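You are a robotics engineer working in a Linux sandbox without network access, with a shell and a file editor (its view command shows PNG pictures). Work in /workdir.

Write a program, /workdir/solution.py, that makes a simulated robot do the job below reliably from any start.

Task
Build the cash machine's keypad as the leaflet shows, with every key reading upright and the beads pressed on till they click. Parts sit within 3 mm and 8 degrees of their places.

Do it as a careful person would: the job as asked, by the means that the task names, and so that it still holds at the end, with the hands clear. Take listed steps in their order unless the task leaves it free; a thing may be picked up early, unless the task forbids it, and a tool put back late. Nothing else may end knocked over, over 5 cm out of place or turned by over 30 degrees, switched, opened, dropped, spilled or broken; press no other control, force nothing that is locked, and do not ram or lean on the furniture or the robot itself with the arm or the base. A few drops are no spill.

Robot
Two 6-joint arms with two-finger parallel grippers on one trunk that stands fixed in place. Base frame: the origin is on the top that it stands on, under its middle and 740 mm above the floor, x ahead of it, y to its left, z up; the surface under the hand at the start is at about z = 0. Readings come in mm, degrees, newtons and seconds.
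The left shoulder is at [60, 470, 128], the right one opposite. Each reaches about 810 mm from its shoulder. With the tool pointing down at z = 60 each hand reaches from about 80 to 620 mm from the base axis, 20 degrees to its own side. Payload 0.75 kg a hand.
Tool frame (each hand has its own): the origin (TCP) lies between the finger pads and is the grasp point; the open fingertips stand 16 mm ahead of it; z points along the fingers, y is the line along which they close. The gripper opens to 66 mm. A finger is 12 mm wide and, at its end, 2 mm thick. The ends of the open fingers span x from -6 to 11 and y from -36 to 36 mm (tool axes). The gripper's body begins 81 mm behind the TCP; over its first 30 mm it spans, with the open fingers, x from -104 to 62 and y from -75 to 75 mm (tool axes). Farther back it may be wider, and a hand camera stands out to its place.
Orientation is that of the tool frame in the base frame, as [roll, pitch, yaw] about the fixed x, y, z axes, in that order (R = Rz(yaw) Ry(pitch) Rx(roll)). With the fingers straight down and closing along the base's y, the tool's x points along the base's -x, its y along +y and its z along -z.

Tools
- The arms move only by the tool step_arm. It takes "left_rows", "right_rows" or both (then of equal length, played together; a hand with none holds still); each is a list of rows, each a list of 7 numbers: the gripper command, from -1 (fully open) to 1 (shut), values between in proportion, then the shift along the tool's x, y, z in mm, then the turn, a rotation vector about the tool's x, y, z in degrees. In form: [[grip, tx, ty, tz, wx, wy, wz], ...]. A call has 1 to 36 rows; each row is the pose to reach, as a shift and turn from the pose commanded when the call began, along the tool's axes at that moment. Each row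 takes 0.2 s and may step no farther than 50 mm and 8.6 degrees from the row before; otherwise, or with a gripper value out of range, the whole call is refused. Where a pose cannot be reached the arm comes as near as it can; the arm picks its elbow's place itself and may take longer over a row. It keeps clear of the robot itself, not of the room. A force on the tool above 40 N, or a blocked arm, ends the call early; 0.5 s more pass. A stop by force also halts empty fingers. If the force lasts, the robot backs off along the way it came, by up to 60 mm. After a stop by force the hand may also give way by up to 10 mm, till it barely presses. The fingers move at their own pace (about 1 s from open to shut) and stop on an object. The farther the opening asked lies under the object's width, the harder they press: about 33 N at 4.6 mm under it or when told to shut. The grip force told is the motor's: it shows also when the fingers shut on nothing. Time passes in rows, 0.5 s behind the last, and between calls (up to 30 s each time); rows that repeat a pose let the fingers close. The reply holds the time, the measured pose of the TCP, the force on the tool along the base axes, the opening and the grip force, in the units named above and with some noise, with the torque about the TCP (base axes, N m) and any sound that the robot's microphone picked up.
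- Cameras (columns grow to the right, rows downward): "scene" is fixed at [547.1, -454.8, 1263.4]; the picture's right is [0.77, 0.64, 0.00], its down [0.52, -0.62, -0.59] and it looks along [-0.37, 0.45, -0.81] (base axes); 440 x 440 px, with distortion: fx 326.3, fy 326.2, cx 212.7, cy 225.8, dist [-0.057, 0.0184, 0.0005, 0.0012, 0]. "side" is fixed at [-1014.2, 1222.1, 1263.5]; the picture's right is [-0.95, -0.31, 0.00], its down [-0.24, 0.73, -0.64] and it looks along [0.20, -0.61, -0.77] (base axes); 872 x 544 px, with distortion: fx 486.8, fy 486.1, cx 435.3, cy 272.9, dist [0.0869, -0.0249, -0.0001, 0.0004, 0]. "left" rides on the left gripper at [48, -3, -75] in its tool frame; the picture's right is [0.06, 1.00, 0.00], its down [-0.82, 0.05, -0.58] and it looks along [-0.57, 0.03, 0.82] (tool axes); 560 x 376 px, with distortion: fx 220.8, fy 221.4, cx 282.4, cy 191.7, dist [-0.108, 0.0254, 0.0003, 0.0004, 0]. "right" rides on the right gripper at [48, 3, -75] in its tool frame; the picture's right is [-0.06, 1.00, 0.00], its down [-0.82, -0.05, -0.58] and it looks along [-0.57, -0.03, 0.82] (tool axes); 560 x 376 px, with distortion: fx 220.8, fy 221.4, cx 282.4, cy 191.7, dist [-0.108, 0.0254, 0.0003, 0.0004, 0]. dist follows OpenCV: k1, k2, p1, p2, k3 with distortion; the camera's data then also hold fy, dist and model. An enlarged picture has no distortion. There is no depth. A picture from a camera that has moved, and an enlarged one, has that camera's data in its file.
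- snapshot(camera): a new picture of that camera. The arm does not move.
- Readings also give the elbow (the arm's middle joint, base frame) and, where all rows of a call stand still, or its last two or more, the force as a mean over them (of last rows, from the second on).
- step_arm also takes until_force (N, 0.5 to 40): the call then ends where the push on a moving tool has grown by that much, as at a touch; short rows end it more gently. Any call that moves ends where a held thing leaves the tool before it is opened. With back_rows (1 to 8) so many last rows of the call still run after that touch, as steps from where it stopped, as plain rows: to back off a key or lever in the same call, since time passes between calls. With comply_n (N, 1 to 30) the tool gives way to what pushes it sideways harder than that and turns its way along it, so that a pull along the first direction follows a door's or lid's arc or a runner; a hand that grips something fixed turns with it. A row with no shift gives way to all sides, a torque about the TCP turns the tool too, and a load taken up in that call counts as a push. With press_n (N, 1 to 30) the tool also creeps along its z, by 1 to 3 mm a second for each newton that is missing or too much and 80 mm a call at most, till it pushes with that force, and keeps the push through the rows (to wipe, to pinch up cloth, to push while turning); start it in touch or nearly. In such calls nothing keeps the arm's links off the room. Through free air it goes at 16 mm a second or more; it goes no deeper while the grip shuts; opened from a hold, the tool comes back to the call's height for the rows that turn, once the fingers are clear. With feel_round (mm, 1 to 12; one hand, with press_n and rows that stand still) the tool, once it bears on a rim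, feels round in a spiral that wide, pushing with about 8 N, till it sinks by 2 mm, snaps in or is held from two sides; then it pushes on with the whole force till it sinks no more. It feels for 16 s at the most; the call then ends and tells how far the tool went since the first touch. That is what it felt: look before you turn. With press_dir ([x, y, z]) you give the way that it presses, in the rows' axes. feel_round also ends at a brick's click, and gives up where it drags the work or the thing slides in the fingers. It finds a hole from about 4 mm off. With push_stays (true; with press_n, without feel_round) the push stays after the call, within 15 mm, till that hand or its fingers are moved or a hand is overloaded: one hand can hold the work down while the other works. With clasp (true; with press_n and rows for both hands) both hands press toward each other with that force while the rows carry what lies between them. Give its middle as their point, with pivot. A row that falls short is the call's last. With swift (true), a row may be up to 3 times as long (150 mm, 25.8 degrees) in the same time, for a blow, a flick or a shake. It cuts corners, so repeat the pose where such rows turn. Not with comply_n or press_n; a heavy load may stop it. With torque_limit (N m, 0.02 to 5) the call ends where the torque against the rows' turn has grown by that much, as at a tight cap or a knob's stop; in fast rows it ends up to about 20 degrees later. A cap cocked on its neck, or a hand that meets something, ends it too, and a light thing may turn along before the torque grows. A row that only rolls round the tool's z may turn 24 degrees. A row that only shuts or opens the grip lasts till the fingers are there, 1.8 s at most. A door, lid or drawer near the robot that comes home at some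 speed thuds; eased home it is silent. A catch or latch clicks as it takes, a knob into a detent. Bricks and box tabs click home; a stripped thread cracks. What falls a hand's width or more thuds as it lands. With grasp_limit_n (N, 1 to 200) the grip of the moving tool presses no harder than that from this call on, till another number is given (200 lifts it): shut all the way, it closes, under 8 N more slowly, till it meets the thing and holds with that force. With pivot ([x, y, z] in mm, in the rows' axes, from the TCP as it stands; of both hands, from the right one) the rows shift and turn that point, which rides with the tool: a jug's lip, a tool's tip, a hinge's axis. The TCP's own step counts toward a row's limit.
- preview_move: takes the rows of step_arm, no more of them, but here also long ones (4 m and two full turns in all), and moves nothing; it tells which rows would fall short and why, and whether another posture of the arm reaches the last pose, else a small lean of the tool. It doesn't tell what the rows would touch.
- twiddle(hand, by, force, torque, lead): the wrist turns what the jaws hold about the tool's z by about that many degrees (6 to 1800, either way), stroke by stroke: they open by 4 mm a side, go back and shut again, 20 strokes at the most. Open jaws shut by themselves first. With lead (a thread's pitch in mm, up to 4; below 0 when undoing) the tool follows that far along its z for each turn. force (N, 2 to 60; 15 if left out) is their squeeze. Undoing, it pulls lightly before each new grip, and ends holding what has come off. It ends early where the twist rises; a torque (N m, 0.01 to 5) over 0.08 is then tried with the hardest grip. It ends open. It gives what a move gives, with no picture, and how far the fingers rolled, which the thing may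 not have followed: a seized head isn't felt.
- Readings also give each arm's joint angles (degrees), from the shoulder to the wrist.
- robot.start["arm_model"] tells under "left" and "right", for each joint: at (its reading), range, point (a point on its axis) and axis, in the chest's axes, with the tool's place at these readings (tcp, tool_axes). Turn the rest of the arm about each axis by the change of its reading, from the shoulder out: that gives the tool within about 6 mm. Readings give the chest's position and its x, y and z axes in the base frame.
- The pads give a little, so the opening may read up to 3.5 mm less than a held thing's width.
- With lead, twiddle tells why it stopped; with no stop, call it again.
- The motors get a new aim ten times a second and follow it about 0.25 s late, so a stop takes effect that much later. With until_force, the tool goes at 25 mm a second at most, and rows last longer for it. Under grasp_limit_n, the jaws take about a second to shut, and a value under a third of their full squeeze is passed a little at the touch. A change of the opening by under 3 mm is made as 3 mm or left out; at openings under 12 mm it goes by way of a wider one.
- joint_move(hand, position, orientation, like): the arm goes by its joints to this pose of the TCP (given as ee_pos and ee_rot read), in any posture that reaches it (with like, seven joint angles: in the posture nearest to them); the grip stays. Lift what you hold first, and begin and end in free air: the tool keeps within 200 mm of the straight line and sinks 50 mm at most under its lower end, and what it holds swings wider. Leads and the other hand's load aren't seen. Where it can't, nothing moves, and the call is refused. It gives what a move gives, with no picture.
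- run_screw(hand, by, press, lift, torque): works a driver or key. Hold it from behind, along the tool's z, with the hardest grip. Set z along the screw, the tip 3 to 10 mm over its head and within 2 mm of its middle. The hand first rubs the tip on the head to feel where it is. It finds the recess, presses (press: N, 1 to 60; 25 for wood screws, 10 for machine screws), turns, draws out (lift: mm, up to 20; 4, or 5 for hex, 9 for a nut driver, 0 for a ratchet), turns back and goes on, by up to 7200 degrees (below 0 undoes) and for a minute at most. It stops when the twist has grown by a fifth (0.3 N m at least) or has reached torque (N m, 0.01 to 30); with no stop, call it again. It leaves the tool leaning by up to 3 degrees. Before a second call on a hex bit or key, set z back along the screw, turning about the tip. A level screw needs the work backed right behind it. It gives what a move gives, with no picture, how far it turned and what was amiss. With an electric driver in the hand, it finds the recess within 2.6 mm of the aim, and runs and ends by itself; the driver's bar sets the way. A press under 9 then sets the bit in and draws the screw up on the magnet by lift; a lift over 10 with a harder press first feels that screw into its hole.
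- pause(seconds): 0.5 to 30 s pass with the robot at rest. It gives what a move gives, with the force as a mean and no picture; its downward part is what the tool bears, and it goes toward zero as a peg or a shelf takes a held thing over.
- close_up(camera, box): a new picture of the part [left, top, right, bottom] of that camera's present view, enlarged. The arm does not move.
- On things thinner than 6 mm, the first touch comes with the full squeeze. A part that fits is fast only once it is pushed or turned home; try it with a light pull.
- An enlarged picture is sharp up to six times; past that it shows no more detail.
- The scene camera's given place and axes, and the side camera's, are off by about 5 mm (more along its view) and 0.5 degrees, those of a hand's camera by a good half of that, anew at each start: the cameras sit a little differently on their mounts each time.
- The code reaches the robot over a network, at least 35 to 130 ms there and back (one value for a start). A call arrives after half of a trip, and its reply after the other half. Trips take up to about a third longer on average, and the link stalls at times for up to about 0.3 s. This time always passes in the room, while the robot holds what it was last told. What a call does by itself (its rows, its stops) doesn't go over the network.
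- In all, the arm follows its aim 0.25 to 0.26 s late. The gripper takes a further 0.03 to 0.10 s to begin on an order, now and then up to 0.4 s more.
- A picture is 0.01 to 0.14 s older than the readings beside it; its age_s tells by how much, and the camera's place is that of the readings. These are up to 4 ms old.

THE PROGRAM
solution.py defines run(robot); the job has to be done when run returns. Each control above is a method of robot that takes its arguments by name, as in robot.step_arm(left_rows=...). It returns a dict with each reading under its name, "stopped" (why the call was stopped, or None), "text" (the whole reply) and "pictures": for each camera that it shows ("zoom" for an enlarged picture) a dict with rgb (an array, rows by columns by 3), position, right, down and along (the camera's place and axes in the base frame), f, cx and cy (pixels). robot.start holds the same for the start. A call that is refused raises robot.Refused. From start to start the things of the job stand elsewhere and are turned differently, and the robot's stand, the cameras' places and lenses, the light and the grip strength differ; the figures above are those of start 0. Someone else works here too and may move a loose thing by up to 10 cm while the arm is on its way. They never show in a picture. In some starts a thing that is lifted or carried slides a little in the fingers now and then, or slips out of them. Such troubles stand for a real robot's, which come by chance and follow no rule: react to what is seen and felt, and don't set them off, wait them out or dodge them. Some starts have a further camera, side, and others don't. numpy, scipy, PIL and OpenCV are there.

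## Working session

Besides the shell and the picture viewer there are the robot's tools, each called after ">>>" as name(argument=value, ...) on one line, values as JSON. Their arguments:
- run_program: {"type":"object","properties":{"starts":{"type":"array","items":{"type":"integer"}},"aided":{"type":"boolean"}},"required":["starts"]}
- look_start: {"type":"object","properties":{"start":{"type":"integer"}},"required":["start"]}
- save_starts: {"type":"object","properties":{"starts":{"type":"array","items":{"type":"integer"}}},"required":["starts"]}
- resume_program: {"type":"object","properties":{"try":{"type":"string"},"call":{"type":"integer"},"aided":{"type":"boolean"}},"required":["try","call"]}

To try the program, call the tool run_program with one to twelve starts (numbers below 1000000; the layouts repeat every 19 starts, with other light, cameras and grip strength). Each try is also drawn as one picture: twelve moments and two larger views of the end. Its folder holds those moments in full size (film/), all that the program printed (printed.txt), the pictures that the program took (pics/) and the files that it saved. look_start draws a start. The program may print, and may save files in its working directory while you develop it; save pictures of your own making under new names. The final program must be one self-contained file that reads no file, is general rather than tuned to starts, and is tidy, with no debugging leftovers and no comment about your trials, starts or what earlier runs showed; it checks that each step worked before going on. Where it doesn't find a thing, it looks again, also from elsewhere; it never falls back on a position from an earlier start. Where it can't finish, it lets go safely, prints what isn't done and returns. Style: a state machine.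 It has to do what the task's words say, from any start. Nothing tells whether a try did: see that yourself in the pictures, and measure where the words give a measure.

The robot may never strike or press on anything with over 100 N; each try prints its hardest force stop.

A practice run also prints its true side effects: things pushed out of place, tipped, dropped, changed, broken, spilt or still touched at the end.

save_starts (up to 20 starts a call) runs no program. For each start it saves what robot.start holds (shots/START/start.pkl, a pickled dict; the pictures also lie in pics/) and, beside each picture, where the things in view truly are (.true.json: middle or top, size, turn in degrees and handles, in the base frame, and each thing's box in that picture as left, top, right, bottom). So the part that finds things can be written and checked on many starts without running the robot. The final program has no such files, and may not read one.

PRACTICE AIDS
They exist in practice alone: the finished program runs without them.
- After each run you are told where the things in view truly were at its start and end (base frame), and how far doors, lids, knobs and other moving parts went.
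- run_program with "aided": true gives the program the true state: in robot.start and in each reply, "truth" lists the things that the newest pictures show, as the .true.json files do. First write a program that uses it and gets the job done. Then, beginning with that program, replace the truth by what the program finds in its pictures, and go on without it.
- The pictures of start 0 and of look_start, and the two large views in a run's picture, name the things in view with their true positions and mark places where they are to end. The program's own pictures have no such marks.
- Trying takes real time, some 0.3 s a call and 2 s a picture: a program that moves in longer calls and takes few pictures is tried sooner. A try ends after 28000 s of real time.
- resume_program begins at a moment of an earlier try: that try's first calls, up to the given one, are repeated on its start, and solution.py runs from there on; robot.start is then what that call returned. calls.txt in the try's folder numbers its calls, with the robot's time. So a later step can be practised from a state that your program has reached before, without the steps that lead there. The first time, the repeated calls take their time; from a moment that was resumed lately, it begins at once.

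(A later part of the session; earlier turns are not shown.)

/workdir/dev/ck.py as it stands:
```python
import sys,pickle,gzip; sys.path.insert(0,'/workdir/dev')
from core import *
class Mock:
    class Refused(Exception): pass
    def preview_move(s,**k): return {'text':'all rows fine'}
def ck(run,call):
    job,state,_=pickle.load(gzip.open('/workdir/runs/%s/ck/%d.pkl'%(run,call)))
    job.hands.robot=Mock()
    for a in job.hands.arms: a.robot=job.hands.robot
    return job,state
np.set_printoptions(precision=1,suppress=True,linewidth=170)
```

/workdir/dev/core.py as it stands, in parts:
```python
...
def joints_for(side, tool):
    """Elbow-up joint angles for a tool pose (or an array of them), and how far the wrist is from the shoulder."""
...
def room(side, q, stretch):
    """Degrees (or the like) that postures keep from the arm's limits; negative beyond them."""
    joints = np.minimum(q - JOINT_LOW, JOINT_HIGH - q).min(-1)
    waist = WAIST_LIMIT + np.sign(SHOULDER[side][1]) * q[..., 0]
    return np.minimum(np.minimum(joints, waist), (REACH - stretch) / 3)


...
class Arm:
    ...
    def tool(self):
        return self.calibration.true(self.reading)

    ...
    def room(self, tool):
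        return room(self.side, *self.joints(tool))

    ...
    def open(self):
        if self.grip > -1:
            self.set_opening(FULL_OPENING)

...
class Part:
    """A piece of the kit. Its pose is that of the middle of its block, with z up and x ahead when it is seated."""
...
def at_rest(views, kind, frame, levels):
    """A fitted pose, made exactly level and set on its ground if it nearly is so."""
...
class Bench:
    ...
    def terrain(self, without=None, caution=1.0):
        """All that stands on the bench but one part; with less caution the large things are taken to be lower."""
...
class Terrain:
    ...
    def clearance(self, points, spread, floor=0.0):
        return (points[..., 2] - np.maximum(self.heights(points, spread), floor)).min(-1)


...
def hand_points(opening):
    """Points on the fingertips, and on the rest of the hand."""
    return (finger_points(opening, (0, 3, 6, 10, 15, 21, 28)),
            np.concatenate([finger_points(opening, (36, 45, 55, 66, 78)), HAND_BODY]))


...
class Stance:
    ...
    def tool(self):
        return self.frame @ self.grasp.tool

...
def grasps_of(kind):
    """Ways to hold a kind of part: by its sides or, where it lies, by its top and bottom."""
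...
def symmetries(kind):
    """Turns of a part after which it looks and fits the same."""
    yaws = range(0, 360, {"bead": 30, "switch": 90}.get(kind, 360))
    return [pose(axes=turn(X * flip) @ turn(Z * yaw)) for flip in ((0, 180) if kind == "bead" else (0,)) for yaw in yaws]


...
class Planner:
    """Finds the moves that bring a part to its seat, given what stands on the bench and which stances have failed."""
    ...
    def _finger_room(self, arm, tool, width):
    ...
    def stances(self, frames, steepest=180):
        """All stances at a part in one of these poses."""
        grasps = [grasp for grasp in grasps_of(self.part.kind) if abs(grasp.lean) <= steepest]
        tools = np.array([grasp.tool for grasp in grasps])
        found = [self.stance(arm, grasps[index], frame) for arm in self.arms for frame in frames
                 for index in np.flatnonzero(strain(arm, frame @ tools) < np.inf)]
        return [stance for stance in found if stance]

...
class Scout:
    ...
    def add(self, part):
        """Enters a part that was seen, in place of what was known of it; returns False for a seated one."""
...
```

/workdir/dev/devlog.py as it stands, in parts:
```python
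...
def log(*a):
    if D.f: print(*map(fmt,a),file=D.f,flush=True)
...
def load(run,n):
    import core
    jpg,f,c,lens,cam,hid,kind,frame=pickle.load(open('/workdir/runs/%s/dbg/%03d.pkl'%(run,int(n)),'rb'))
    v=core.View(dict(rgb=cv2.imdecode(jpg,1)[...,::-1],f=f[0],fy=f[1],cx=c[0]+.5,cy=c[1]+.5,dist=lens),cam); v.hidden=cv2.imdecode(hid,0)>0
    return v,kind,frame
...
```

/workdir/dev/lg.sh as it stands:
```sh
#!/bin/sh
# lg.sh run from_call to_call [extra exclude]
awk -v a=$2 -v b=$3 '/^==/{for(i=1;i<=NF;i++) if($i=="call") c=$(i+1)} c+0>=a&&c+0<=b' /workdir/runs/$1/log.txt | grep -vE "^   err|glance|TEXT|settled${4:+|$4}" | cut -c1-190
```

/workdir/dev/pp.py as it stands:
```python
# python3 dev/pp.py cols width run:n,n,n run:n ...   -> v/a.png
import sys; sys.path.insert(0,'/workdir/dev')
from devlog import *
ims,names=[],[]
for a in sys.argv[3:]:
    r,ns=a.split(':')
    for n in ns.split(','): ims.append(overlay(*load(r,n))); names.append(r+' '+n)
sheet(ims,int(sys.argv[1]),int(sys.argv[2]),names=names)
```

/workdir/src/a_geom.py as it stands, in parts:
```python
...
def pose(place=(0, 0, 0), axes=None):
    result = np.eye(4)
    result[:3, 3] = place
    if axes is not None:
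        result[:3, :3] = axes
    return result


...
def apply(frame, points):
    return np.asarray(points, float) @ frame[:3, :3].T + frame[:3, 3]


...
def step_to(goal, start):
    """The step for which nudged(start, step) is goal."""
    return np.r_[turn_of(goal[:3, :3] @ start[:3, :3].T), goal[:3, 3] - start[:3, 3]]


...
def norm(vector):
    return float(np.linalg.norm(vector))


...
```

```bash
cd /workdir/dev; grep -B3 -m1 "found switch" ../runs/019_start10/log.txt | cut -c1-100; cat > q2.py <<'E'
from ck import *
from devlog import load
import re
L=open('/workdir/runs/019_start10/log.txt').read().split('found switch')[0]
n=re.findall(r'pic (\d+)',L)[-1]
v,k,f=load('019_start10',n); print(n,k,f)
job,st=ck('019_start10',132)
part=Part('switch',at_rest([v],'switch',f,[0,8]),'switch'); job.bench.parts.append(part); print(part.pose)
print([ (p.name,p.place) for p in job.bench.parts if not p.seated]); print(job.bench.mat, job.bench.base[:3,3])
P=Planner(job.hands.arms,job.bench,part)
picks=P.stances([part.pose@s for s in symmetries('switch')])
for s in picks: print(s.arm.side,s.grasp.lean,s.grasp.width,s.tool[:3,2],s.cost)
arm=job.hands.arms[0]
seen=set()
for sy in symmetries('switch'):
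  for g in grasps_of('switch'):
    t=part.pose@sy@g.tool; q,s=joints_for('left',t)
    if g.cost in (0,15) and t[2,2]<-0.6 and tuple(t.round(1).ravel()) not in seen:
        seen.add(tuple(t.round(1).ravel()))
        body=apply(t,hand_points(g.width+10)[1]); tips=apply(t,hand_points(g.width+6)[0])
        print(g.lean,g.width,t[:3,2],t[:3,0],'q',q,'room %.1f'%(room('left',q,s)),'body %.0f tips %.1f'%(P.terrain.clearance(body,7),P.terrain.clearance(tips,1)),P._finger_room(arm,t,g.width))
E
python3 q2.py; python3 pp.py 2 700 019_start10:$(grep -B6 -m1 "found switch" ../runs/019_start10/log.txt | grep -o "pic [0-9]*" | awk '{print $2}' | tail -2 | paste -sd,)
```

```text
      pic 21 call 116
   shapes [('switch', np.float64(0.51))]
      pic 22 call 116
  found switch switch [514.4 101.8 10.0] yaw 73.41 tilt 90.00
22 switch [[  0.3  -0.    1.  514.5]
 [  1.    0.   -0.3 101.8]
 [ -0.    1.    0.    9.2]
 [  0.    0.    0.    1. ]]
[[  0.3  -0.    1.  514.2]
 [  1.   -0.   -0.3 101.7]
 [  0.    1.    0.   10. ]
 [  0.    0.    0.    1. ]]
[('frame', array([ 402.7, -214.1,   23. ])), ('5', array([ 204.8, -220.4,   14.6])), ('confirm', array([ 250.9, -316.4,   18.5])), ('2', array([ 285. , -127.2,   18.5])), (None, array([435.8, -80.8,  15.5])), (None, array([476.8, -28.4,  15.5])), (None, array([ 507.2, -133.3,    7.5])), ('7', array([153.2,  -0. ,  10.5])), ('3', array([275.9, 183.7,  18.5])), ('stick', array([477.5, 191.6,  15.5])), ('4', array([308.8, 293.7,  18.5])), ('6', array([314.9, 379.7,  18.5])), ('1', array([369.9, 425.6,  18.5])), ('cancel', array([256.9, 405.5,  18.5])), ('8', array([223.9, 319.7,  18.5])), (None, array([522.6,  28.6,  13. ])), ('switch', array([514.2, 101.7,  10. ]))]
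[[ 217.9 -350.2]
 [ 497.4  430.1]] [333.1  40.7  32. ]
-130.0 20.0 [ 0.6 -0.2 -0.8] [-0.7  0.2 -0.6] q [-46.1  33.4  91.1  46.4  27.6 -68. ] room 15.6 body -2 tips 5.2 None
-90.0 20.0 [ 0.  0. -1.] [-1.   0.3 -0. ] q [-39.   57.6  34.8   0.   87.6 -24.4] room 1.2 body -66 tips 10.0 None
-60.0 20.0 [-0.5  0.1 -0.9] [-0.8  0.2  0.5] q [-35.3  72.9  11.5 -12.2 123.4 -24.9] room -30.4 body -205 tips 1.1 None
-50.0 20.0 [-0.6  0.2 -0.8] [-0.7  0.2  0.6] q [-34.4  74.8  11.5 -16.7 130.8 -26.5] room -39.4 body -242 tips -7.6 None
-40.0 20.0 [-0.7  0.2 -0.6] [-0.6  0.2  0.8] q [-33.7  77.   11.5 -21.9 137.8 -29.1] room -47.4 body -270 tips -16.7 None
40.0 20.0 [-0.7  0.2 -0.6] [ 0.6 -0.2 -0.8] q [-33.7  77.   11.5 -21.9 137.8 150.9] room -47.4 body -182 tips -7.6 None
50.0 20.0 [-0.6  0.2 -0.8] [ 0.7 -0.2 -0.6] q [-34.4  74.8  11.5 -16.7 130.8 153.5] room -39.4 body -149 tips 0.9 None
60.0 20.0 [-0.5  0.1 -0.9] [ 0.8 -0.2 -0.5] q [-35.3  72.9  11.5 -12.2 123.4 155.1] room -30.4 body -110 tips 7.5 None
90.0 20.0 [ 0.  0. -1.] [ 1.  -0.3  0. ] q [-39.   57.6  34.8   0.   87.6 155.6] room 1.2 body -11 tips 10.0 None
130.0 20.0 [ 0.6 -0.2 -0.8] [ 0.7 -0.2  0.6] q [-46.1  33.4  91.1  46.4  27.6 112. ] room 15.6 body -10 tips 4.1 None
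-90.0 15.0 [-0.1 -0.5 -0.9] [ 0.2  0.8 -0.5] q [-28.7  48.1  58.7 -31.4  68.5  86.5] room 14.1 body -81 tips 7.1 None
-90.0 15.0 [-0.1 -0.3 -1. ] [ 0.2  0.9 -0.3] q [-33.8  50.7  49.5 -14.6  75.2  74. ] room 8.1 body -58 tips 8.7 None
90.0 15.0 [ 0.  0. -1.] [0.3 1.  0. ] q [-39.   58.   33.9   0.   88.1  65.7] room 0.9 body -37 tips 10.0 None
90.0 15.0 [ 0.1  0.3 -1. ] [0.2 0.9 0.3] q [-43.7  70.2  11.5  13.6 105.3  63.7] room -7.0 body -21 tips 8.7 None
90.0 15.0 [ 0.1  0.5 -0.9] [0.2 0.8 0.5] q [-47.8  72.4  11.5  26.7 111.3  63.3] room -15.0 body -17 tips 6.4 None
-90.0 15.0 [ 0.1  0.5 -0.9] [-0.2 -0.8 -0.5] q [ -47.8   72.4   11.5   26.7  111.3 -116.7] room -15.0 body -17 tips 7.2 None
-90.0 15.0 [ 0.1  0.3 -1. ] [-0.2 -0.9 -0.3] q [ -43.7   70.2   11.5   13.6  105.3 -116.3] room -7.0 body -21 tips 8.7 None
90.0 15.0 [ 0.  0. -1.] [-0.3 -1.  -0. ] q [ -39.    58.    33.9    0.    88.1 -114.3] room 0.9 body -37 tips 10.0 None
90.0 15.0 [-0.1 -0.3 -1. ] [-0.2 -0.9  0.3] q [ -33.8   50.7   49.5  -14.6   75.2 -106. ] room 8.1 body -58 tips 8.7 None
90.0 15.0 [-0.1 -0.5 -0.9] [-0.2 -0.8  0.5] q [-28.7  48.1  58.7 -31.4  68.5 -93.5] room 14.1 body -81 tips 4.9 None
```

View /workdir/v/a.png

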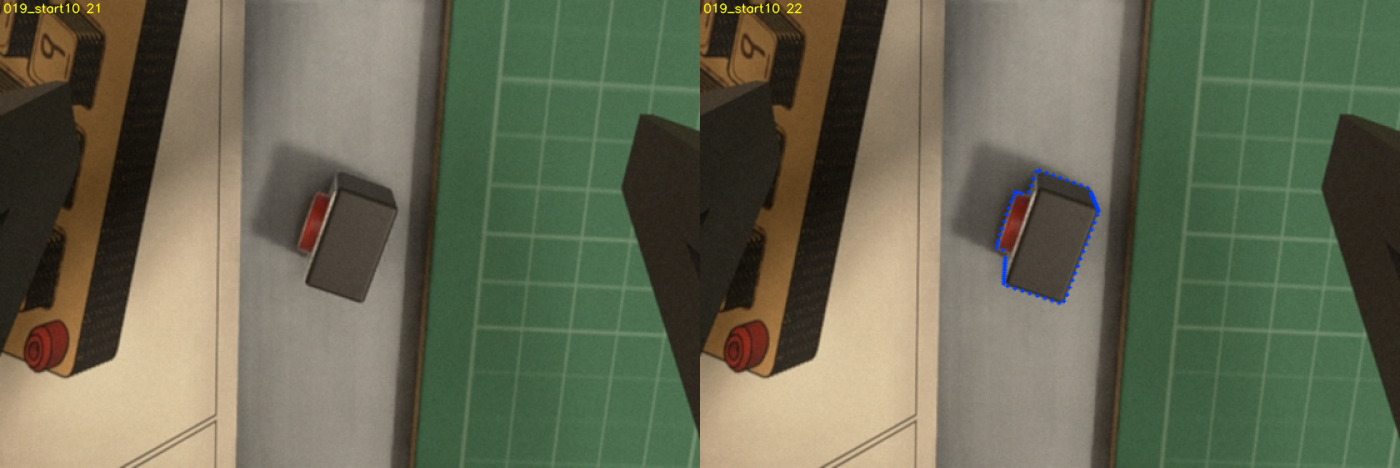

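```bash
cd /workdir; for s in 2 3 5 6 8 16; do echo "--- $s"; grep -n -B7 -A3 "TROUBLE" runs/019_start$s/log.txt | grep -vE "err|glance|pic|plate" | sed 's/^[0-9]*[-:]//' | grep -E "TROUBLE|STOPPED|at grasp|shut|move|recover|TEXT|SOUND|down|==" | grep -v "head pan" | cut -c1-210 | head -40; done
```

```text
--- 2
   at grasp [-0.6 -0.5 -0.4 0.8 -0.4 9.2]
TROUBLE something is in the fingers' way
== RECOVER stick call 237 t 370 cpu 55
   at grasp [-0.7 -0.5 -0.3 1.0 -0.3 9.0]
TROUBLE something is in the fingers' way
== RECOVER stick call 248 t 390 cpu 57
   at grasp [-0.7 -0.5 0.7 4.9 -0.4 4.2]
TROUBLE something is in the fingers' way
== RECOVER stick call 259 t 411 cpu 58
   at grasp [-0.8 -0.6 1.1 6.0 -0.7 3.8]
TROUBLE something is in the fingers' way
== RECOVER stick call 270 t 432 cpu 60
   at grasp [-0.3 0.0 -0.3 -3.3 -3.9 0.3]
TROUBLE something is in the fingers' way
== RECOVER stick call 281 t 452 cpu 61
   at grasp [-0.5 -0.4 -0.6 0.6 -2.0 8.1]
TROUBLE something is in the fingers' way
== RECOVER stick call 292 t 473 cpu 63
   at grasp [-0.4 -0.7 1.1 8.9 3.4 3.3]
TROUBLE something is in the fingers' way
== RECOVER stick call 303 t 495 cpu 64
   at grasp [-0.6 -0.4 -0.5 -0.7 -2.0 9.6]
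TROUBLE something is in the fingers' way
== RECOVER stick call 313 t 511 cpu 66
   down [-0.4 0.2 -0.2 -0.4 -0.7 -6.7] [-0.4 -1.2 9.5]
TROUBLE the confirm does not go into its seat
== RECOVER confirm call 1145 t 1678 cpu 144
   recover 28.90 [258.7 -111.3 51.7]
--- 3
   shut 15.70 17
== SEAT bead 1 call 271 t 394 cpu 48
TROUBLE no free way for the right arm
== RECOVER bead 1 call 271 t 394 cpu 49
   recover 15.70 [449.5 -130.1 37.2]
--- 5
== PICK confirm call 921 t 1316 cpu 125
TROUBLE a move of the right arm was cut short
== RECOVER confirm call 927 t 1327 cpu 125
== CHOOSE confirm call 928 t 1330 cpu 125
--- 6
   at grasp [0.0 -0.1 -0.2 0.5 0.2 0.2]
   shut 47.50 48.80
   STOPPED stopped in row 6 (right hand): the held thing left the tool; the commanded pose is now the measured one
   TEXT ['stopped in row 6 (right hand): the held thing left the tool; the commanded pose is now the measured one']
TROUBLE a move of the right arm was cut short
== RECOVER frame call 202 t 286 cpu 40
   recover 0.00 [357.2 -264.9 45.2]
--- 8
   at grasp [-0.0 -0.0 -0.1 0.4 0.1 4.9]
TROUBLE something is in the fingers' way
== RECOVER stick call 219 t 338 cpu 47
== CHOOSE stick call 220 t 340 cpu 47
   at grasp [0.0 0.1 -0.2 -0.4 0.4 0.4]
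   shut 28.10 26.00
TROUBLE the fingers did not close on the key
== RECOVER 1 call 411 t 627 cpu 72
== CHOOSE 1 call 412 t 629 cpu 72
   at grasp [-0.4 -0.0 -0.1 0.3 -1.1 -5.2]
TROUBLE something is in the fingers' way
== RECOVER 9 call 816 t 1226 cpu 109
== CHOOSE 9 call 817 t 1229 cpu 109
--- 16
== SEAT stick call 180 t 272 cpu 37
   STOPPED stopped in row 8 (right hand): the held thing left the tool; the commanded pose is now the measured one
   TEXT ['stopped in row 8 (right hand): the held thing left the tool; the commanded pose is now the measured one']
TROUBLE a move of the right arm was cut short
== RECOVER stick call 182 t 278 cpu 38
   recover 0.30 [368.6 -97.7 51.7]
```

```bash
cd /workdir; dev/lg.sh 019_start2 224 330 "plate" | grep -v "^==" | cut -c1-130 | head -60; grep -m3 "stick" runs/019_start2/log.txt | cut -c1-120
```

```text
 move stick left [228.8 112.1 15.5] cost 47.35 lean 0.00 0.00 gaps 7 7 caution 1.00
   refit stick 1.00 0.63 1.00 [0.5 -0.2 0.1 0.1 0.4 1.1]
      pic 48 call 233
   at grasp [-0.6 -0.5 -0.4 0.8 -0.4 9.2]
TROUBLE something is in the fingers' way
 move stick left [228.8 112.1 15.5] cost 47.35 lean 0.00 0.00 gaps 7 7 caution 1.00
   refit stick 0.99 0.79 1.00 [-0.1 -0.2 -0.0 0.2 -0.8 1.1]
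      pic 49 call 243
   at grasp [-0.7 -0.5 -0.3 1.0 -0.3 9.0]
TROUBLE something is in the fingers' way
 move stick left [428.8 -27.9 15.5] cost 50.31 lean -20.00 20.00 gaps 7 7 caution 1.00
   refit stick 1.00 0.68 1.00 [0.3 -0.1 0.0 -0.2 1.1 0.5]
      pic 50 call 254
   at grasp [-0.7 -0.5 0.7 4.9 -0.4 4.2]
TROUBLE something is in the fingers' way
 move stick left [428.8 -27.9 15.5] cost 49.63 lean 20.00 20.00 gaps 7 7 caution 1.00
   refit stick 0.98 0.75 1.00 [-0.0 -0.2 0.0 0.0 -0.3 0.9]
      pic 51 call 265
   at grasp [-0.8 -0.6 1.1 6.0 -0.7 3.8]
TROUBLE something is in the fingers' way
 move stick left [408.8 -27.9 15.5] cost 51.77 lean 20.00 20.00 gaps 7 7 caution 1.00
   refit stick 1.00 0.62 1.00 [1.3 -0.3 0.1 0.1 0.3 0.7]
      pic 52 call 276
   at grasp [-0.3 0.0 -0.3 -3.3 -3.9 0.3]
TROUBLE something is in the fingers' way
 move stick left [408.8 -27.9 15.5] cost 51.78 lean -20.00 20.00 gaps 7 7 caution 1.00
   refit stick 1.00 0.84 1.00 [-0.2 -0.3 -0.0 0.1 -0.9 1.0]
      pic 53 call 287
   at grasp [-0.5 -0.4 -0.6 0.6 -2.0 8.1]
TROUBLE something is in the fingers' way
 move stick left [408.8 -47.9 15.5] cost 67.96 lean -40.00 40.00 gaps 7 7 caution 1.00
   refit stick 1.00 0.84 0.99 [-0.1 0.0 0.0 -0.2 1.5 0.2]
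      pic 54 call 298
   at grasp [-0.4 -0.7 1.1 8.9 3.4 3.3]
TROUBLE something is in the fingers' way
 move stick left [228.8 112.1 15.5] cost 72.35 lean 0.00 0.00 gaps 7 7 caution 1.00
   refit stick 1.00 0.55 1.00 [0.8 -0.3 1.5 3.5 -0.2 0.8]
      pic 55 call 308
   at grasp [-0.6 -0.4 -0.5 -0.7 -2.0 9.6]
TROUBLE something is in the fingers' way
 move stick left [228.8 112.1 15.5] cost 72.41 lean 0.00 0.00 gaps 7 7 caution 1.00
   refit stick 1.00 0.79 1.00 [-0.2 -0.5 -0.0 0.1 -0.7 1.2]
      pic 56 call 319
   at grasp [-0.1 -0.3 0.5 2.5 -0.2 -0.0]
   shut 16.80 18
   refit stick 0.95 0.81 0.99 [-0.0 -0.1 0.3 0.1 -0.3 1.4]
      pic 57 call 327
   in hand [0.1 -0.1 -0.3 -0.2 -0.0 -1.4]
   refit stick 0.96 0.83 0.99 [-0.4 0.2 0.0 0.0 -0.1 0.2]
      pic 58 call 332
   in hand [-0.1 0.2 -0.3 -0.2 -0.1 -1.6]
   staged [0.0 -0.2 -0.2 0.0 -1.3 0.5]
   shapes [('stick', np.float64(0.44))]
  found stick stick [348.4 151.6 15.5] yaw -84.47 tilt 0.00
 move stick left [228.8 112.1 15.5] cost 47.35 lean 0.00 0.00 gaps 7 7 caution 1.00
```

```bash
cd /workdir; python3 dev/pp.py 3 520 019_start2:48,50,56,57; awk '/== PICK stick call 228/,/RECOVER/' runs/019_start2/log.txt | grep -v TEXT| cut -c1-150 | head; dev/lg.sh 019_start2 224 230 | head -3;  grep -A14 "pic 48 " runs/019_start2/log.txt | grep -v TEXT | cut -c1-150
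```

```text
== PICK stick call 228 t 352 cpu 55
   err right 0 11 [-7.5 -2.7 1.3 8.3 -1.8 -7.9] [-0.1 0.0 0.5]
   err left 0 16 [1.2 3.2 -0.3 -3.6 1.1 2.2] [-0.5 0.2 -2.2]
   glance left True [0.0 -0.0 -0.0 -0.0 -0.0 -0.1] [-48.0 20.0 94.0 -1.0 67.0 36.0]
   refit stick 1.00 0.63 1.00 [0.5 -0.2 0.1 0.1 0.4 1.1]
      pic 48 call 233
   err left 0 4 [0.8 1.4 -1.2 -1.7 -0.1 2.2] [0.5 -0.4 -0.5]
   err left 0 4 [1.4 -10.0 -3.7 -2.7 9.4 5.7] [0.6 -0.3 9.2]
   err left 0 3 [0.5 -11.9 -0.8 -0.4 4.5 4.6] [0.8 -0.5 9.3]
   err left 0 3 [0.5 -11.8 -0.8 -0.4 4.3 4.6] [0.8 -0.5 9.2]
== CHOOSE switch call 228 t 352 cpu 54
 move stick left [228.8 112.1 15.5] cost 47.35 lean 0.00 0.00 gaps 7 7 caution 1.00
== PICK stick call 228 t 352 cpu 55
      pic 48 call 233
   err left 0 4 [0.8 1.4 -1.2 -1.7 -0.1 2.2] [0.5 -0.4 -0.5]
   err left 0 4 [1.4 -10.0 -3.7 -2.7 9.4 5.7] [0.6 -0.3 9.2]
   err left 0 3 [0.5 -11.9 -0.8 -0.4 4.5 4.6] [0.8 -0.5 9.3]
   err left 0 3 [0.5 -11.8 -0.8 -0.4 4.3 4.6] [0.8 -0.5 9.2]
   at grasp [-0.6 -0.5 -0.4 0.8 -0.4 9.2]
TROUBLE something is in the fingers' way
== RECOVER stick call 237 t 370 cpu 55
   err left 0 6 [-0.6 10.6 7.1 0.0 -6.4 -6.8] [-2.2 1.7 -11.4]
== CHOOSE stick call 238 t 372 cpu 55
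```

View /workdir/v/a.png

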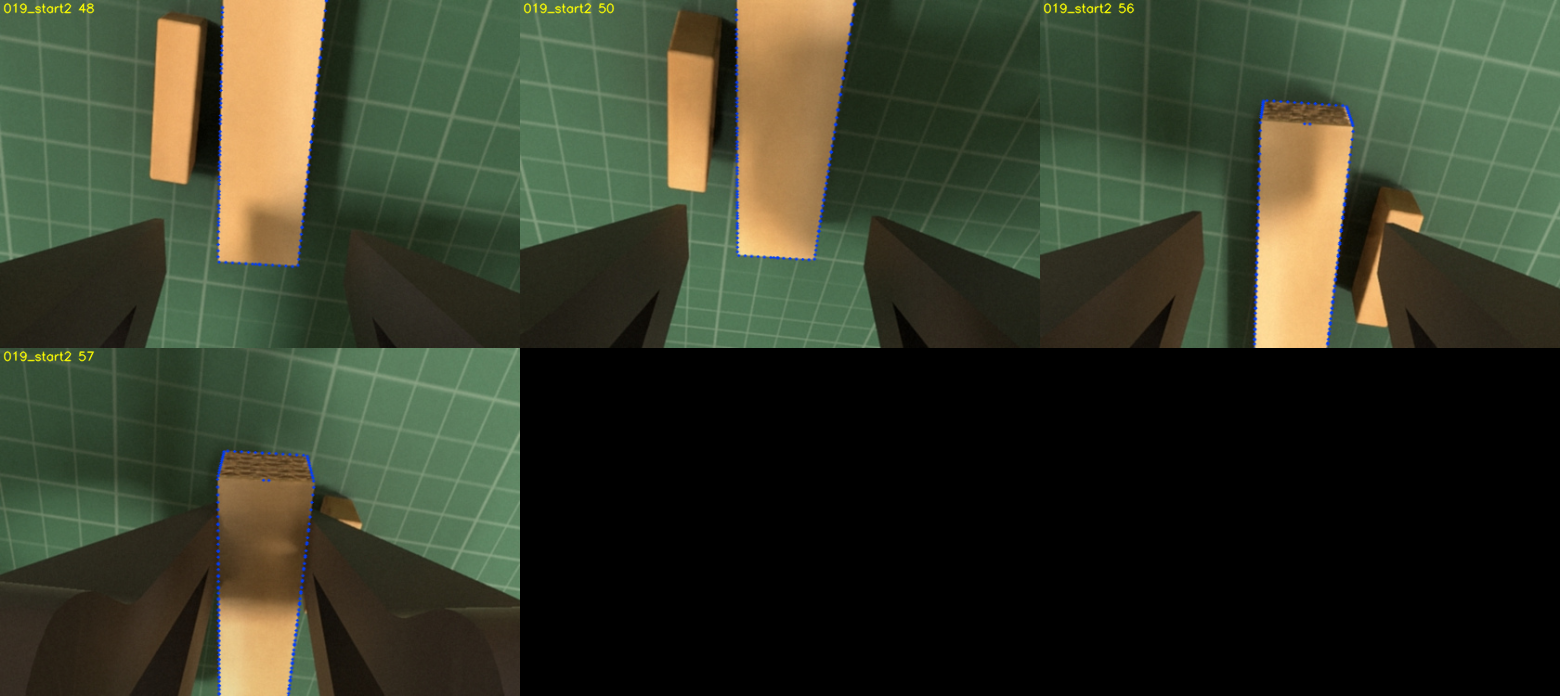

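```bash
cd /workdir; grep -B9 "at grasp \[-0.4 -0.0 -0.1 0.3 -1.1 -5.2" runs/019_start8/log.txt | cut -c1-130; echo; grep -B9 "at grasp \[-0.0 -0.0 -0.1 0.4 0.1 4.9" runs/019_start8/log.txt | cut -c1-130; echo; grep -B14 "shut 28.10" runs/019_start8/log.txt | grep -v err| cut -c1-130; echo; grep -B7 "cut short" runs/019_start5/log.txt | cut -c1-200; echo; dev/lg.sh 019_start2 1000 9999 "plate|refit|pic" | awk '/PICK confirm/{p=1} p' | cut -c1-110 | head -64
```

```text
   err right 0 3 [0.1 2.0 -8.8 -1.5 7.3 1.9] [0.5 0.2 2.6]
   glance right True [-0.0 0.0 0.0 0.1 0.2 -0.0] [69.0 50.0 40.0 0.0 92.0 161.0]
   refit key 1.00 1.00 0.98 [-0.3 -0.1 0.2 0.1 0.3 0.4]
      pic 166 call 812
   read 9 0.97
   err right 0 4 [-0.3 1.7 -0.2 -1.6 -0.8 -2.5] [0.8 -0.2 -1.5]
   err right 0 4 [-0.2 2.4 1.2 -0.8 -1.7 0.5] [0.4 -0.5 -3.0]
   err right 0 2 [-0.1 -2.8 -0.8 -0.1 0.6 1.5] [0.4 0.5 3.2]
   err right 0 2 [-0.1 3.6 3.3 -1.5 -3.0 0.7] [0.3 -1.1 -5.2]
   at grasp [-0.4 -0.0 -0.1 0.3 -1.1 -5.2]

   err right 0 23 [-0.8 6.6 -9.2 -0.2 8.9 2.4] [0.4 -0.7 -2.2]
   glance right True [-0.1 -0.0 -0.0 -0.0 -0.0 -0.4] [46.0 49.0 45.0 14.0 73.0 -44.0]
   refit stick 1.00 0.70 0.64 [0.0 0.1 -0.1 0.1 -0.3 0.1]
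      pic 50 call 214
   err right 0 4 [0.4 5.3 -3.0 0.1 2.4 1.6] [-0.7 0.0 -4.0]
   err right 0 2 [0.4 3.1 -0.6 0.3 1.0 0.4] [-0.8 -0.1 -3.0]
   err right 0 4 [-0.2 5.6 -8.4 -1.5 3.5 1.7] [1.2 0.5 -1.4]
   err right 0 2 [-0.1 -2.8 4.0 1.2 -5.1 -1.2] [0.3 0.6 1.1]
   err right 0 2 [-0.0 -0.6 -8.4 -1.4 8.7 3.1] [0.4 0.2 4.9]
   at grasp [-0.0 -0.0 -0.1 0.4 0.1 4.9]

== CHOOSE 1 call 400 t 612 cpu 71
 move 1 left final cost 25.64 lean 10.00 33.51 gaps 7 7 caution 1.00
== PICK 1 call 400 t 612 cpu 71
   glance left True [-0.1 -0.0 -0.0 -0.1 -0.0 0.1] [-51.0 39.0 69.0 5.0 104.0 48.0]
   refit key 0.71 1.00 0.95 [-2.6 -6.1 -3.4 -0.1 -0.4 -3.5]
      pic 90 call 404
   read 1 0.97
   at grasp [0.0 0.1 -0.2 -0.4 0.4 0.4]
   shut 28.10 26.00

== PICK confirm call 921 t 1316 cpu 125
   err right 0 16 [-2.4 -5.7 1.3 6.3 -3.3 -3.8] [-0.0 1.6 0.8]
   glance right True [0.0 0.0 -0.0 0.2 0.1 -0.1] [33.0 -34.0 151.0 -2.0 62.0 -22.0]
   refit confirm 0.95 1.00 1.00 [0.1 -0.2 -0.0 -0.3 -0.2 0.7]
      pic 193 call 925
   read confirm 0.89
   err right 0 4 [-1.7 -0.1 1.5 5.0 -3.7 -5.0] [-0.3 1.0 -0.7]
TROUBLE a move of the right arm was cut short

== PICK confirm call 1052 t 1566 cpu 139
   read confirm 0.94
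   at grasp [0.3 -0.1 0.1 0.2 -0.3 -0.0]
   shut 28.90 30.00
   in hand [1.0 -0.5 0.1 0.2 0.2 0.1]
== SEAT confirm call 1065 t 1587 cpu 139
   in hand [-0.1 -0.1 0.2 0.8 -0.0 0.4]
   miss [-1.1 -0.6 0.2 -0.6 5.0 -3.8]
   in hand [-0.3 0.1 0.1 0.7 -0.1 0.4]
   miss [0.3 -0.2 -0.2 -0.1 -0.2 1.0]
   down [-0.3 0.0 -0.4 -0.8 -1.2 -6.1] [0.1 0.0 9.1]
   in hand [0.0 0.2 0.1 0.7 -0.0 0.5]
   miss [0.5 -0.1 -0.0 0.2 0.7 1.5]
   down [-0.3 0.1 -0.2 -0.7 -1.0 -6.2] [1.9 2.5 8.3]
   in hand [0.0 0.3 0.1 0.6 -0.0 0.5]
   miss [0.1 -0.2 -0.1 0.4 0.5 1.2]
   down [-0.4 0.2 -0.5 -0.7 -0.3 -6.6] [-3.2 -4.8 7.1]
   in hand [-0.2 0.5 0.1 0.6 -0.1 0.5]
   miss [-0.0 -0.3 0.2 1.7 1.5 1.3]
   down [-0.4 -0.1 -0.4 -1.1 -0.6 -6.0] [-0.8 -1.5 9.6]
   in hand [-0.5 0.6 0.1 0.5 -0.1 0.5]
   miss [-0.8 -0.2 0.0 -0.8 -0.1 -0.5]
   down [-0.5 0.2 -0.3 0.1 -0.9 -6.7] [2.7 2.9 12.2]
   in hand [-0.8 0.8 0.0 0.5 -0.1 0.5]
   miss [-0.4 0.0 -0.1 -0.4 -0.5 -0.1]
   down [-0.5 0.0 -0.2 -0.3 -2.0 -6.8] [-0.7 0.7 11.3]
   in hand [-0.3 0.9 0.1 0.5 -0.1 0.6]
   miss [0.8 -0.1 0.0 0.2 -0.6 1.2]
   down [-0.4 -0.0 -0.1 0.2 -0.6 -6.1] [-0.2 0.0 8.6]
   in hand [-0.2 0.9 0.1 0.4 -0.1 0.6]
   miss [0.1 -0.3 -0.0 1.8 1.3 0.4]
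   down [-0.4 0.2 -0.5 -2.1 -1.8 -6.2] [1.2 1.8 10.7]
   in hand [-0.5 1.0 0.1 0.4 -0.1 0.6]
   miss [-0.2 0.0 0.1 -0.8 -1.2 0.7]
   down [-0.6 0.3 -0.2 0.0 0.3 -6.4] [-5.1 -7.5 4.8]
   in hand [-0.2 1.1 0.1 0.4 -0.1 0.6]
   miss [0.3 -0.3 0.2 1.2 -1.1 -0.2]
   down [-0.3 0.0 -0.2 -1.1 0.5 -6.2] [0.4 1.1 8.3]
   in hand [-0.3 1.2 0.1 0.3 -0.1 0.6]
   miss [0.1 -0.0 -0.1 -0.1 1.7 0.5]
   down [-0.3 0.2 -0.5 -0.1 -1.9 -6.1] [1.6 1.8 10.0]
   in hand [-0.4 1.2 0.1 0.3 -0.1 0.6]
   miss [-0.4 -0.1 -0.2 -0.2 -0.9 -0.3]
   down [-0.4 0.2 -0.2 -0.4 -0.7 -6.7] [-0.4 -1.2 9.5]
TROUBLE the confirm does not go into its seat
== RECOVER confirm call 1145 t 1678 cpu 144
   recover 28.90 [258.7 -111.3 51.7]
   in hand [-0.4 1.2 0.1 0.3 -0.1 0.7]
== CHOOSE confirm call 1155 t 1695 cpu 144
 move confirm right final cost 9.86 lean 10.00 10.28 gaps 7 5 caution 1.00
== PICK confirm call 1177 t 1695 cpu 145
   read confirm 0.94
   at grasp [0.1 -0.0 0.0 0.3 0.6 0.8]
   shut 28.90 30.00
   in hand [1.0 -0.3 0.4 0.1 0.0 0.8]
== SEAT confirm call 1188 t 1713 cpu 145
   in hand [0.8 -0.6 0.5 0.3 0.1 0.8]
   miss [0.8 -0.2 0.1 -1.7 4.9 -2.8]
   in hand [0.7 -0.7 0.2 0.3 0.0 0.8]
   miss [-0.2 -0.1 0.7 -0.3 -0.0 0.3]
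   down [-0.2 0.6 -0.6 -1.3 -0.7 -6.2] [-0.1 -1.5 9.5]
   in hand [0.8 -0.9 0.2 0.3 0.0 0.7]
   miss [-0.3 -0.3 0.1 -0.6 -0.5 0.1]
   down [-0.3 0.3 -0.5 -1.4 -0.7 -5.7] [-0.3 1.5 8.0]
```

```bash
cd /workdir; dev/lg.sh 019_start2 1188 9999 "refit" | cut -c1-110 | grep -E "down|CHECK|plate|pic" | head -34; dev/lg.sh 019_start2 1065 1070 | grep -E "pic|plate|refit" | head -12
```

```text
   plate 1.00 0.13 [-0.1 0.1 -0.1 0.0 -2.8 -0.2]
      pic 244 call 1193
      pic 245 call 1194
   plate 0.58 0.11 [-0.3 0.0 0.7 -0.9 -0.1 -0.7]
      pic 246 call 1194
      pic 247 call 1200
   plate 0.65 0.11 [-0.5 0.1 0.7 -0.6 0.1 -0.8]
      pic 248 call 1200
   down [-0.2 0.6 -0.6 -1.3 -0.7 -6.2] [-0.1 -1.5 9.5]
      pic 249 call 1204
   plate 0.62 0.11 [-0.4 0.0 0.0 0.1 -0.2 -0.7]
      pic 250 call 1204
   down [-0.3 0.3 -0.5 -1.4 -0.7 -5.7] [-0.3 1.5 8.0]
      pic 251 call 1209
   plate 0.65 0.11 [-0.4 0.1 0.0 -0.1 0.2 -0.7]
      pic 252 call 1209
   down [-0.2 0.4 -0.3 -0.6 -0.6 -6.1] [-2.2 -5.0 6.6]
      pic 253 call 1214
   plate 0.68 0.11 [-0.5 0.0 -0.0 0.2 -0.1 -0.7]
      pic 254 call 1214
   down [-0.2 0.3 -0.2 -2.1 -1.0 -6.0] [-0.5 -0.9 8.0]
   plate 0.91 0.13 [-0.1 0.1 -0.6 0.6 -2.9 0.1]
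      pic 255 call 1221
      pic 256 call 1222
   plate 0.63 0.11 [-0.5 0.0 0.0 -0.1 -0.2 -0.6]
      pic 257 call 1222
   down [-0.4 0.3 -0.2 0.0 -1.1 -6.0] [-2.6 -7.4 6.2]
      pic 258 call 1226
   plate 0.62 0.11 [-0.5 0.0 0.0 -0.1 0.0 -0.7]
      pic 259 call 1226
   down [-0.3 0.2 -0.1 0.1 -1.7 -6.0] [-0.6 -1.7 6.9]
      pic 260 call 1232
   plate 0.64 0.11 [-0.5 0.0 -0.0 -0.1 -0.0 -0.7]
      pic 261 call 1232
   refit confirm 0.94 1.00 1.00 [1.0 0.4 -0.0 -0.6 0.1 -0.3]
      pic 215 call 1071
   plate 0.76 0.18 [-0.4 -0.1 0.3 -0.6 -0.0 -0.6]
      pic 216 call 1071
   refit confirm 0.95 1.00 1.00 [0.3 0.1 0.1 0.0 0.0 -0.0]
      pic 217 call 1076
   plate 0.66 0.17 [-0.0 -0.0 -0.1 0.1 -0.1 0.2]
      pic 218 call 1076
   refit confirm 0.98 1.00 1.00 [-0.3 0.2 -0.1 -0.0 -0.1 -0.0]
      pic 219 call 1080
   plate 0.67 0.16 [0.0 0.0 -0.0 0.1 0.1 0.2]
      pic 220 call 1080
```

```bash
cd /workdir; python3 dev/pp.py 2 780 019_start2:216,217,244,248; dev/lg.sh 019_start2 1230 9999 "refit" | grep -E "down|CHECK|TROUBLE|move" | cut -c1-110 | head -20
```

```text
== CHECK confirm call 1236 t 1772 cpu 148
CHECK confirm 0 [-0.2 -1.8 -0.0 0.6 0.5 -0.3]
 move cancel left [248.8 112.1 18.5] cost 47.41 lean 0.00 0.00 gaps 7 7 caution 1.00
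 move cancel right final cost 17.28 lean 10.00 10.00 gaps 7 5 caution 1.00
   down [-0.0 -0.2 0.1 0.8 0.1 -0.7] [-1.5 -2.4 -2.2]
== CHECK cancel call 1283 t 1849 cpu 153
CHECK cancel 0 [0.1 0.0 0.1 -0.4 -0.4 -1.0]
CHECK cancel 0 [0.2 0.2 0.1 -0.5 -0.3 -1.0]
CHECK confirm 0 [-0.2 -0.6 0.1 0.6 0.4 -0.5]
CHECK 9 0 [1.5 -0.3 -0.2 2.6 0.7 -0.0]
CHECK 9 1 [1.3 -0.1 -0.1 0.6 0.7 0.0]
CHECK 8 0 [-0.1 -10.4 -0.1 2.9 -1.0 -5.2]
CHECK 8 1 [0.3 -0.3 0.1 -0.3 0.2 -0.5]
CHECK 7 0 [-0.3 0.7 0.1 -0.3 0.3 0.4]
CHECK 6 0 [-0.1 0.3 0.1 0.1 0.4 0.3]
CHECK 5 0 [0.1 0.2 0.2 -0.0 -0.3 0.1]
CHECK 4 0 [-5.7 -4.4 -1.4 0.8 -0.9 -2.1]
CHECK 4 1 [0.9 1.3 0.2 -2.2 -1.5 -1.4]
CHECK 4 2 [-0.2 0.3 -0.3 -0.7 -0.1 0.1]
CHECK 3 0 [6.7 1.3 -0.3 -0.6 1.3 0.0]
```

View /workdir/v/a.png

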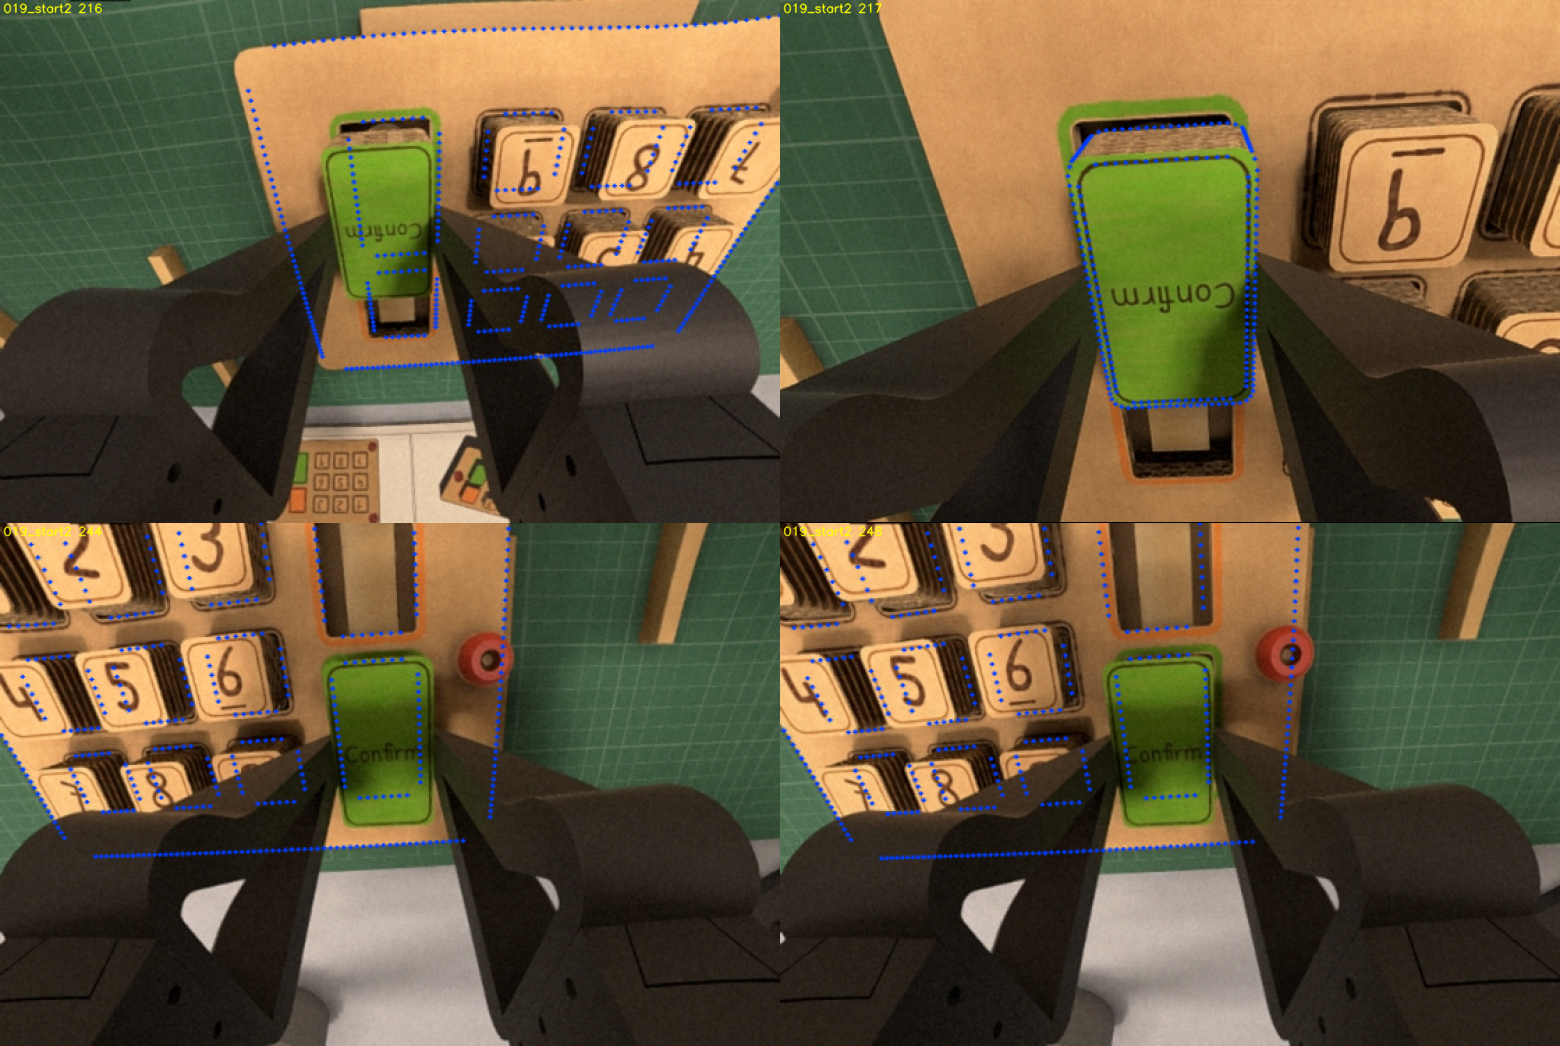

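```bash
cd /workdir/dev; cat > q3.py <<'E'
from ck import *
import os
for run in sys.argv[1:]:
    last=None
    for c in sorted(int(f[:-4]) for f in os.listdir('/workdir/runs/%s/ck'%run)):
        job,st=ck(run,c); f=job.bench.part('frame')
        if f and f.seated:
            d=step_to(f.pose,job.bench.base)[[3,4,2]]
            if last is None or norm(d-last)>0.55: print(run,c,st.name,job.step,d); last=d
E
python3 q3.py 019_start2 019_start8 019_start5; grep "plate" ../runs/019_start2/log.txt | awk '{print $2}' | tr '\n' ' '
```

```text
019_start2 393 PICK bead 1 [-0.1 -0.2 -0.1]
019_start2 444 PRESS bead 2 [0.3 0.4 0. ]
019_start2 478 PRESS bead 3 [-0.  -0.1  0.2]
019_start2 512 CHECK 1 [ 0.5 -0.1  0.4]
019_start2 562 CHECK 2 [-0.2 -0.7  0.1]
019_start2 564 PICK 3 [ 0.3 -0.4  0.3]
019_start2 742 CHECK 4 [0.3 0.8 0.3]
019_start2 794 CHECK 5 [-0.2  1.1  0.3]
019_start2 842 CHECK 6 [-0.3  2.9  0.2]
019_start2 849 PICK 7 [-0.7  1.2  0.1]
019_start2 910 CHECK 7 [-0.6  2.3  0.2]
019_start2 912 PICK 8 [-0.4  1.3  0.1]
019_start2 1023 CHECK 9 [-0.2  3.1  0.2]
019_start2 1030 CHOOSE 9 [ 0.1  4.4 -0.1]
019_start2 1236 CHECK confirm [-0.7  4.2  0.8]
019_start2 1238 PICK cancel [0.1 1.5 0.1]
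019_start8 292 PICK bead 1 [-0.7 -0.3  0.1]
019_start8 323 PICK bead 2 [0.2 0.8 0.6]
019_start8 377 PRESS bead 3 [0.3 0.1 0.7]
019_start8 444 CHECK 1 [0.5 0.7 0.6]
019_start8 525 CHECK 3 [-0.2  0.3  0.7]
019_start8 553 CHOOSE 4 [-0.1  1.3  0.4]
019_start8 661 CHOOSE 6 [-0.5  1.1  0.1]
019_start8 704 CHECK 7 [-0.9  1.8  0.2]
019_start8 706 PICK 8 [-0.7  1.1  0.1]
019_start8 882 CHECK confirm [-1.9  0.9  0. ]
019_start8 888 PICK cancel [-0.3  1.3  0. ]
019_start5 337 PICK bead 1 [ 0.   0.  -0.1]
019_start5 406 PRESS bead 1 [ 0.5  0.9 -0.3]
019_start5 590 CHECK 1 [1.1 0.8 0.1]
019_start5 647 CHECK 2 [0.6 1.1 0.2]
019_start5 674 PICK 4 [1.  0.6 0. ]
0.98 0.00 0.00 0.00 0.96 0.96 0.97 0.97 0.98 0.98 0.98 0.98 0.00 0.00 0.86 0.83 0.84 0.85 0.81 0.84 0.87 0.89 0.79 0.81 0.74 0.86 0.93 0.00 0.85 0.80 0.85 0.73 0.80 0.86 0.66 0.82 0.83 0.79 0.86 0.85 0.80 0.92 0.74 0.92 0.98 0.98 0.97 0.94 0.97 0.97 0.78 0.74 0.76 0.66 0.67 0.66 0.66 0.71 0.67 0.69 0.65 0.66 0.68 0.65 0.66 1.00 0.58 0.65 0.62 0.65 0.68 0.91 0.63 0.62 0.64 0.96 1.00 1.00 1.00 1.00 0.99 1.00 1.00 1.00 0.90 1.00 1.00 1.00 0.99 0.88 0.97 1.00 1.00 0.99 0.86 1.00 
```

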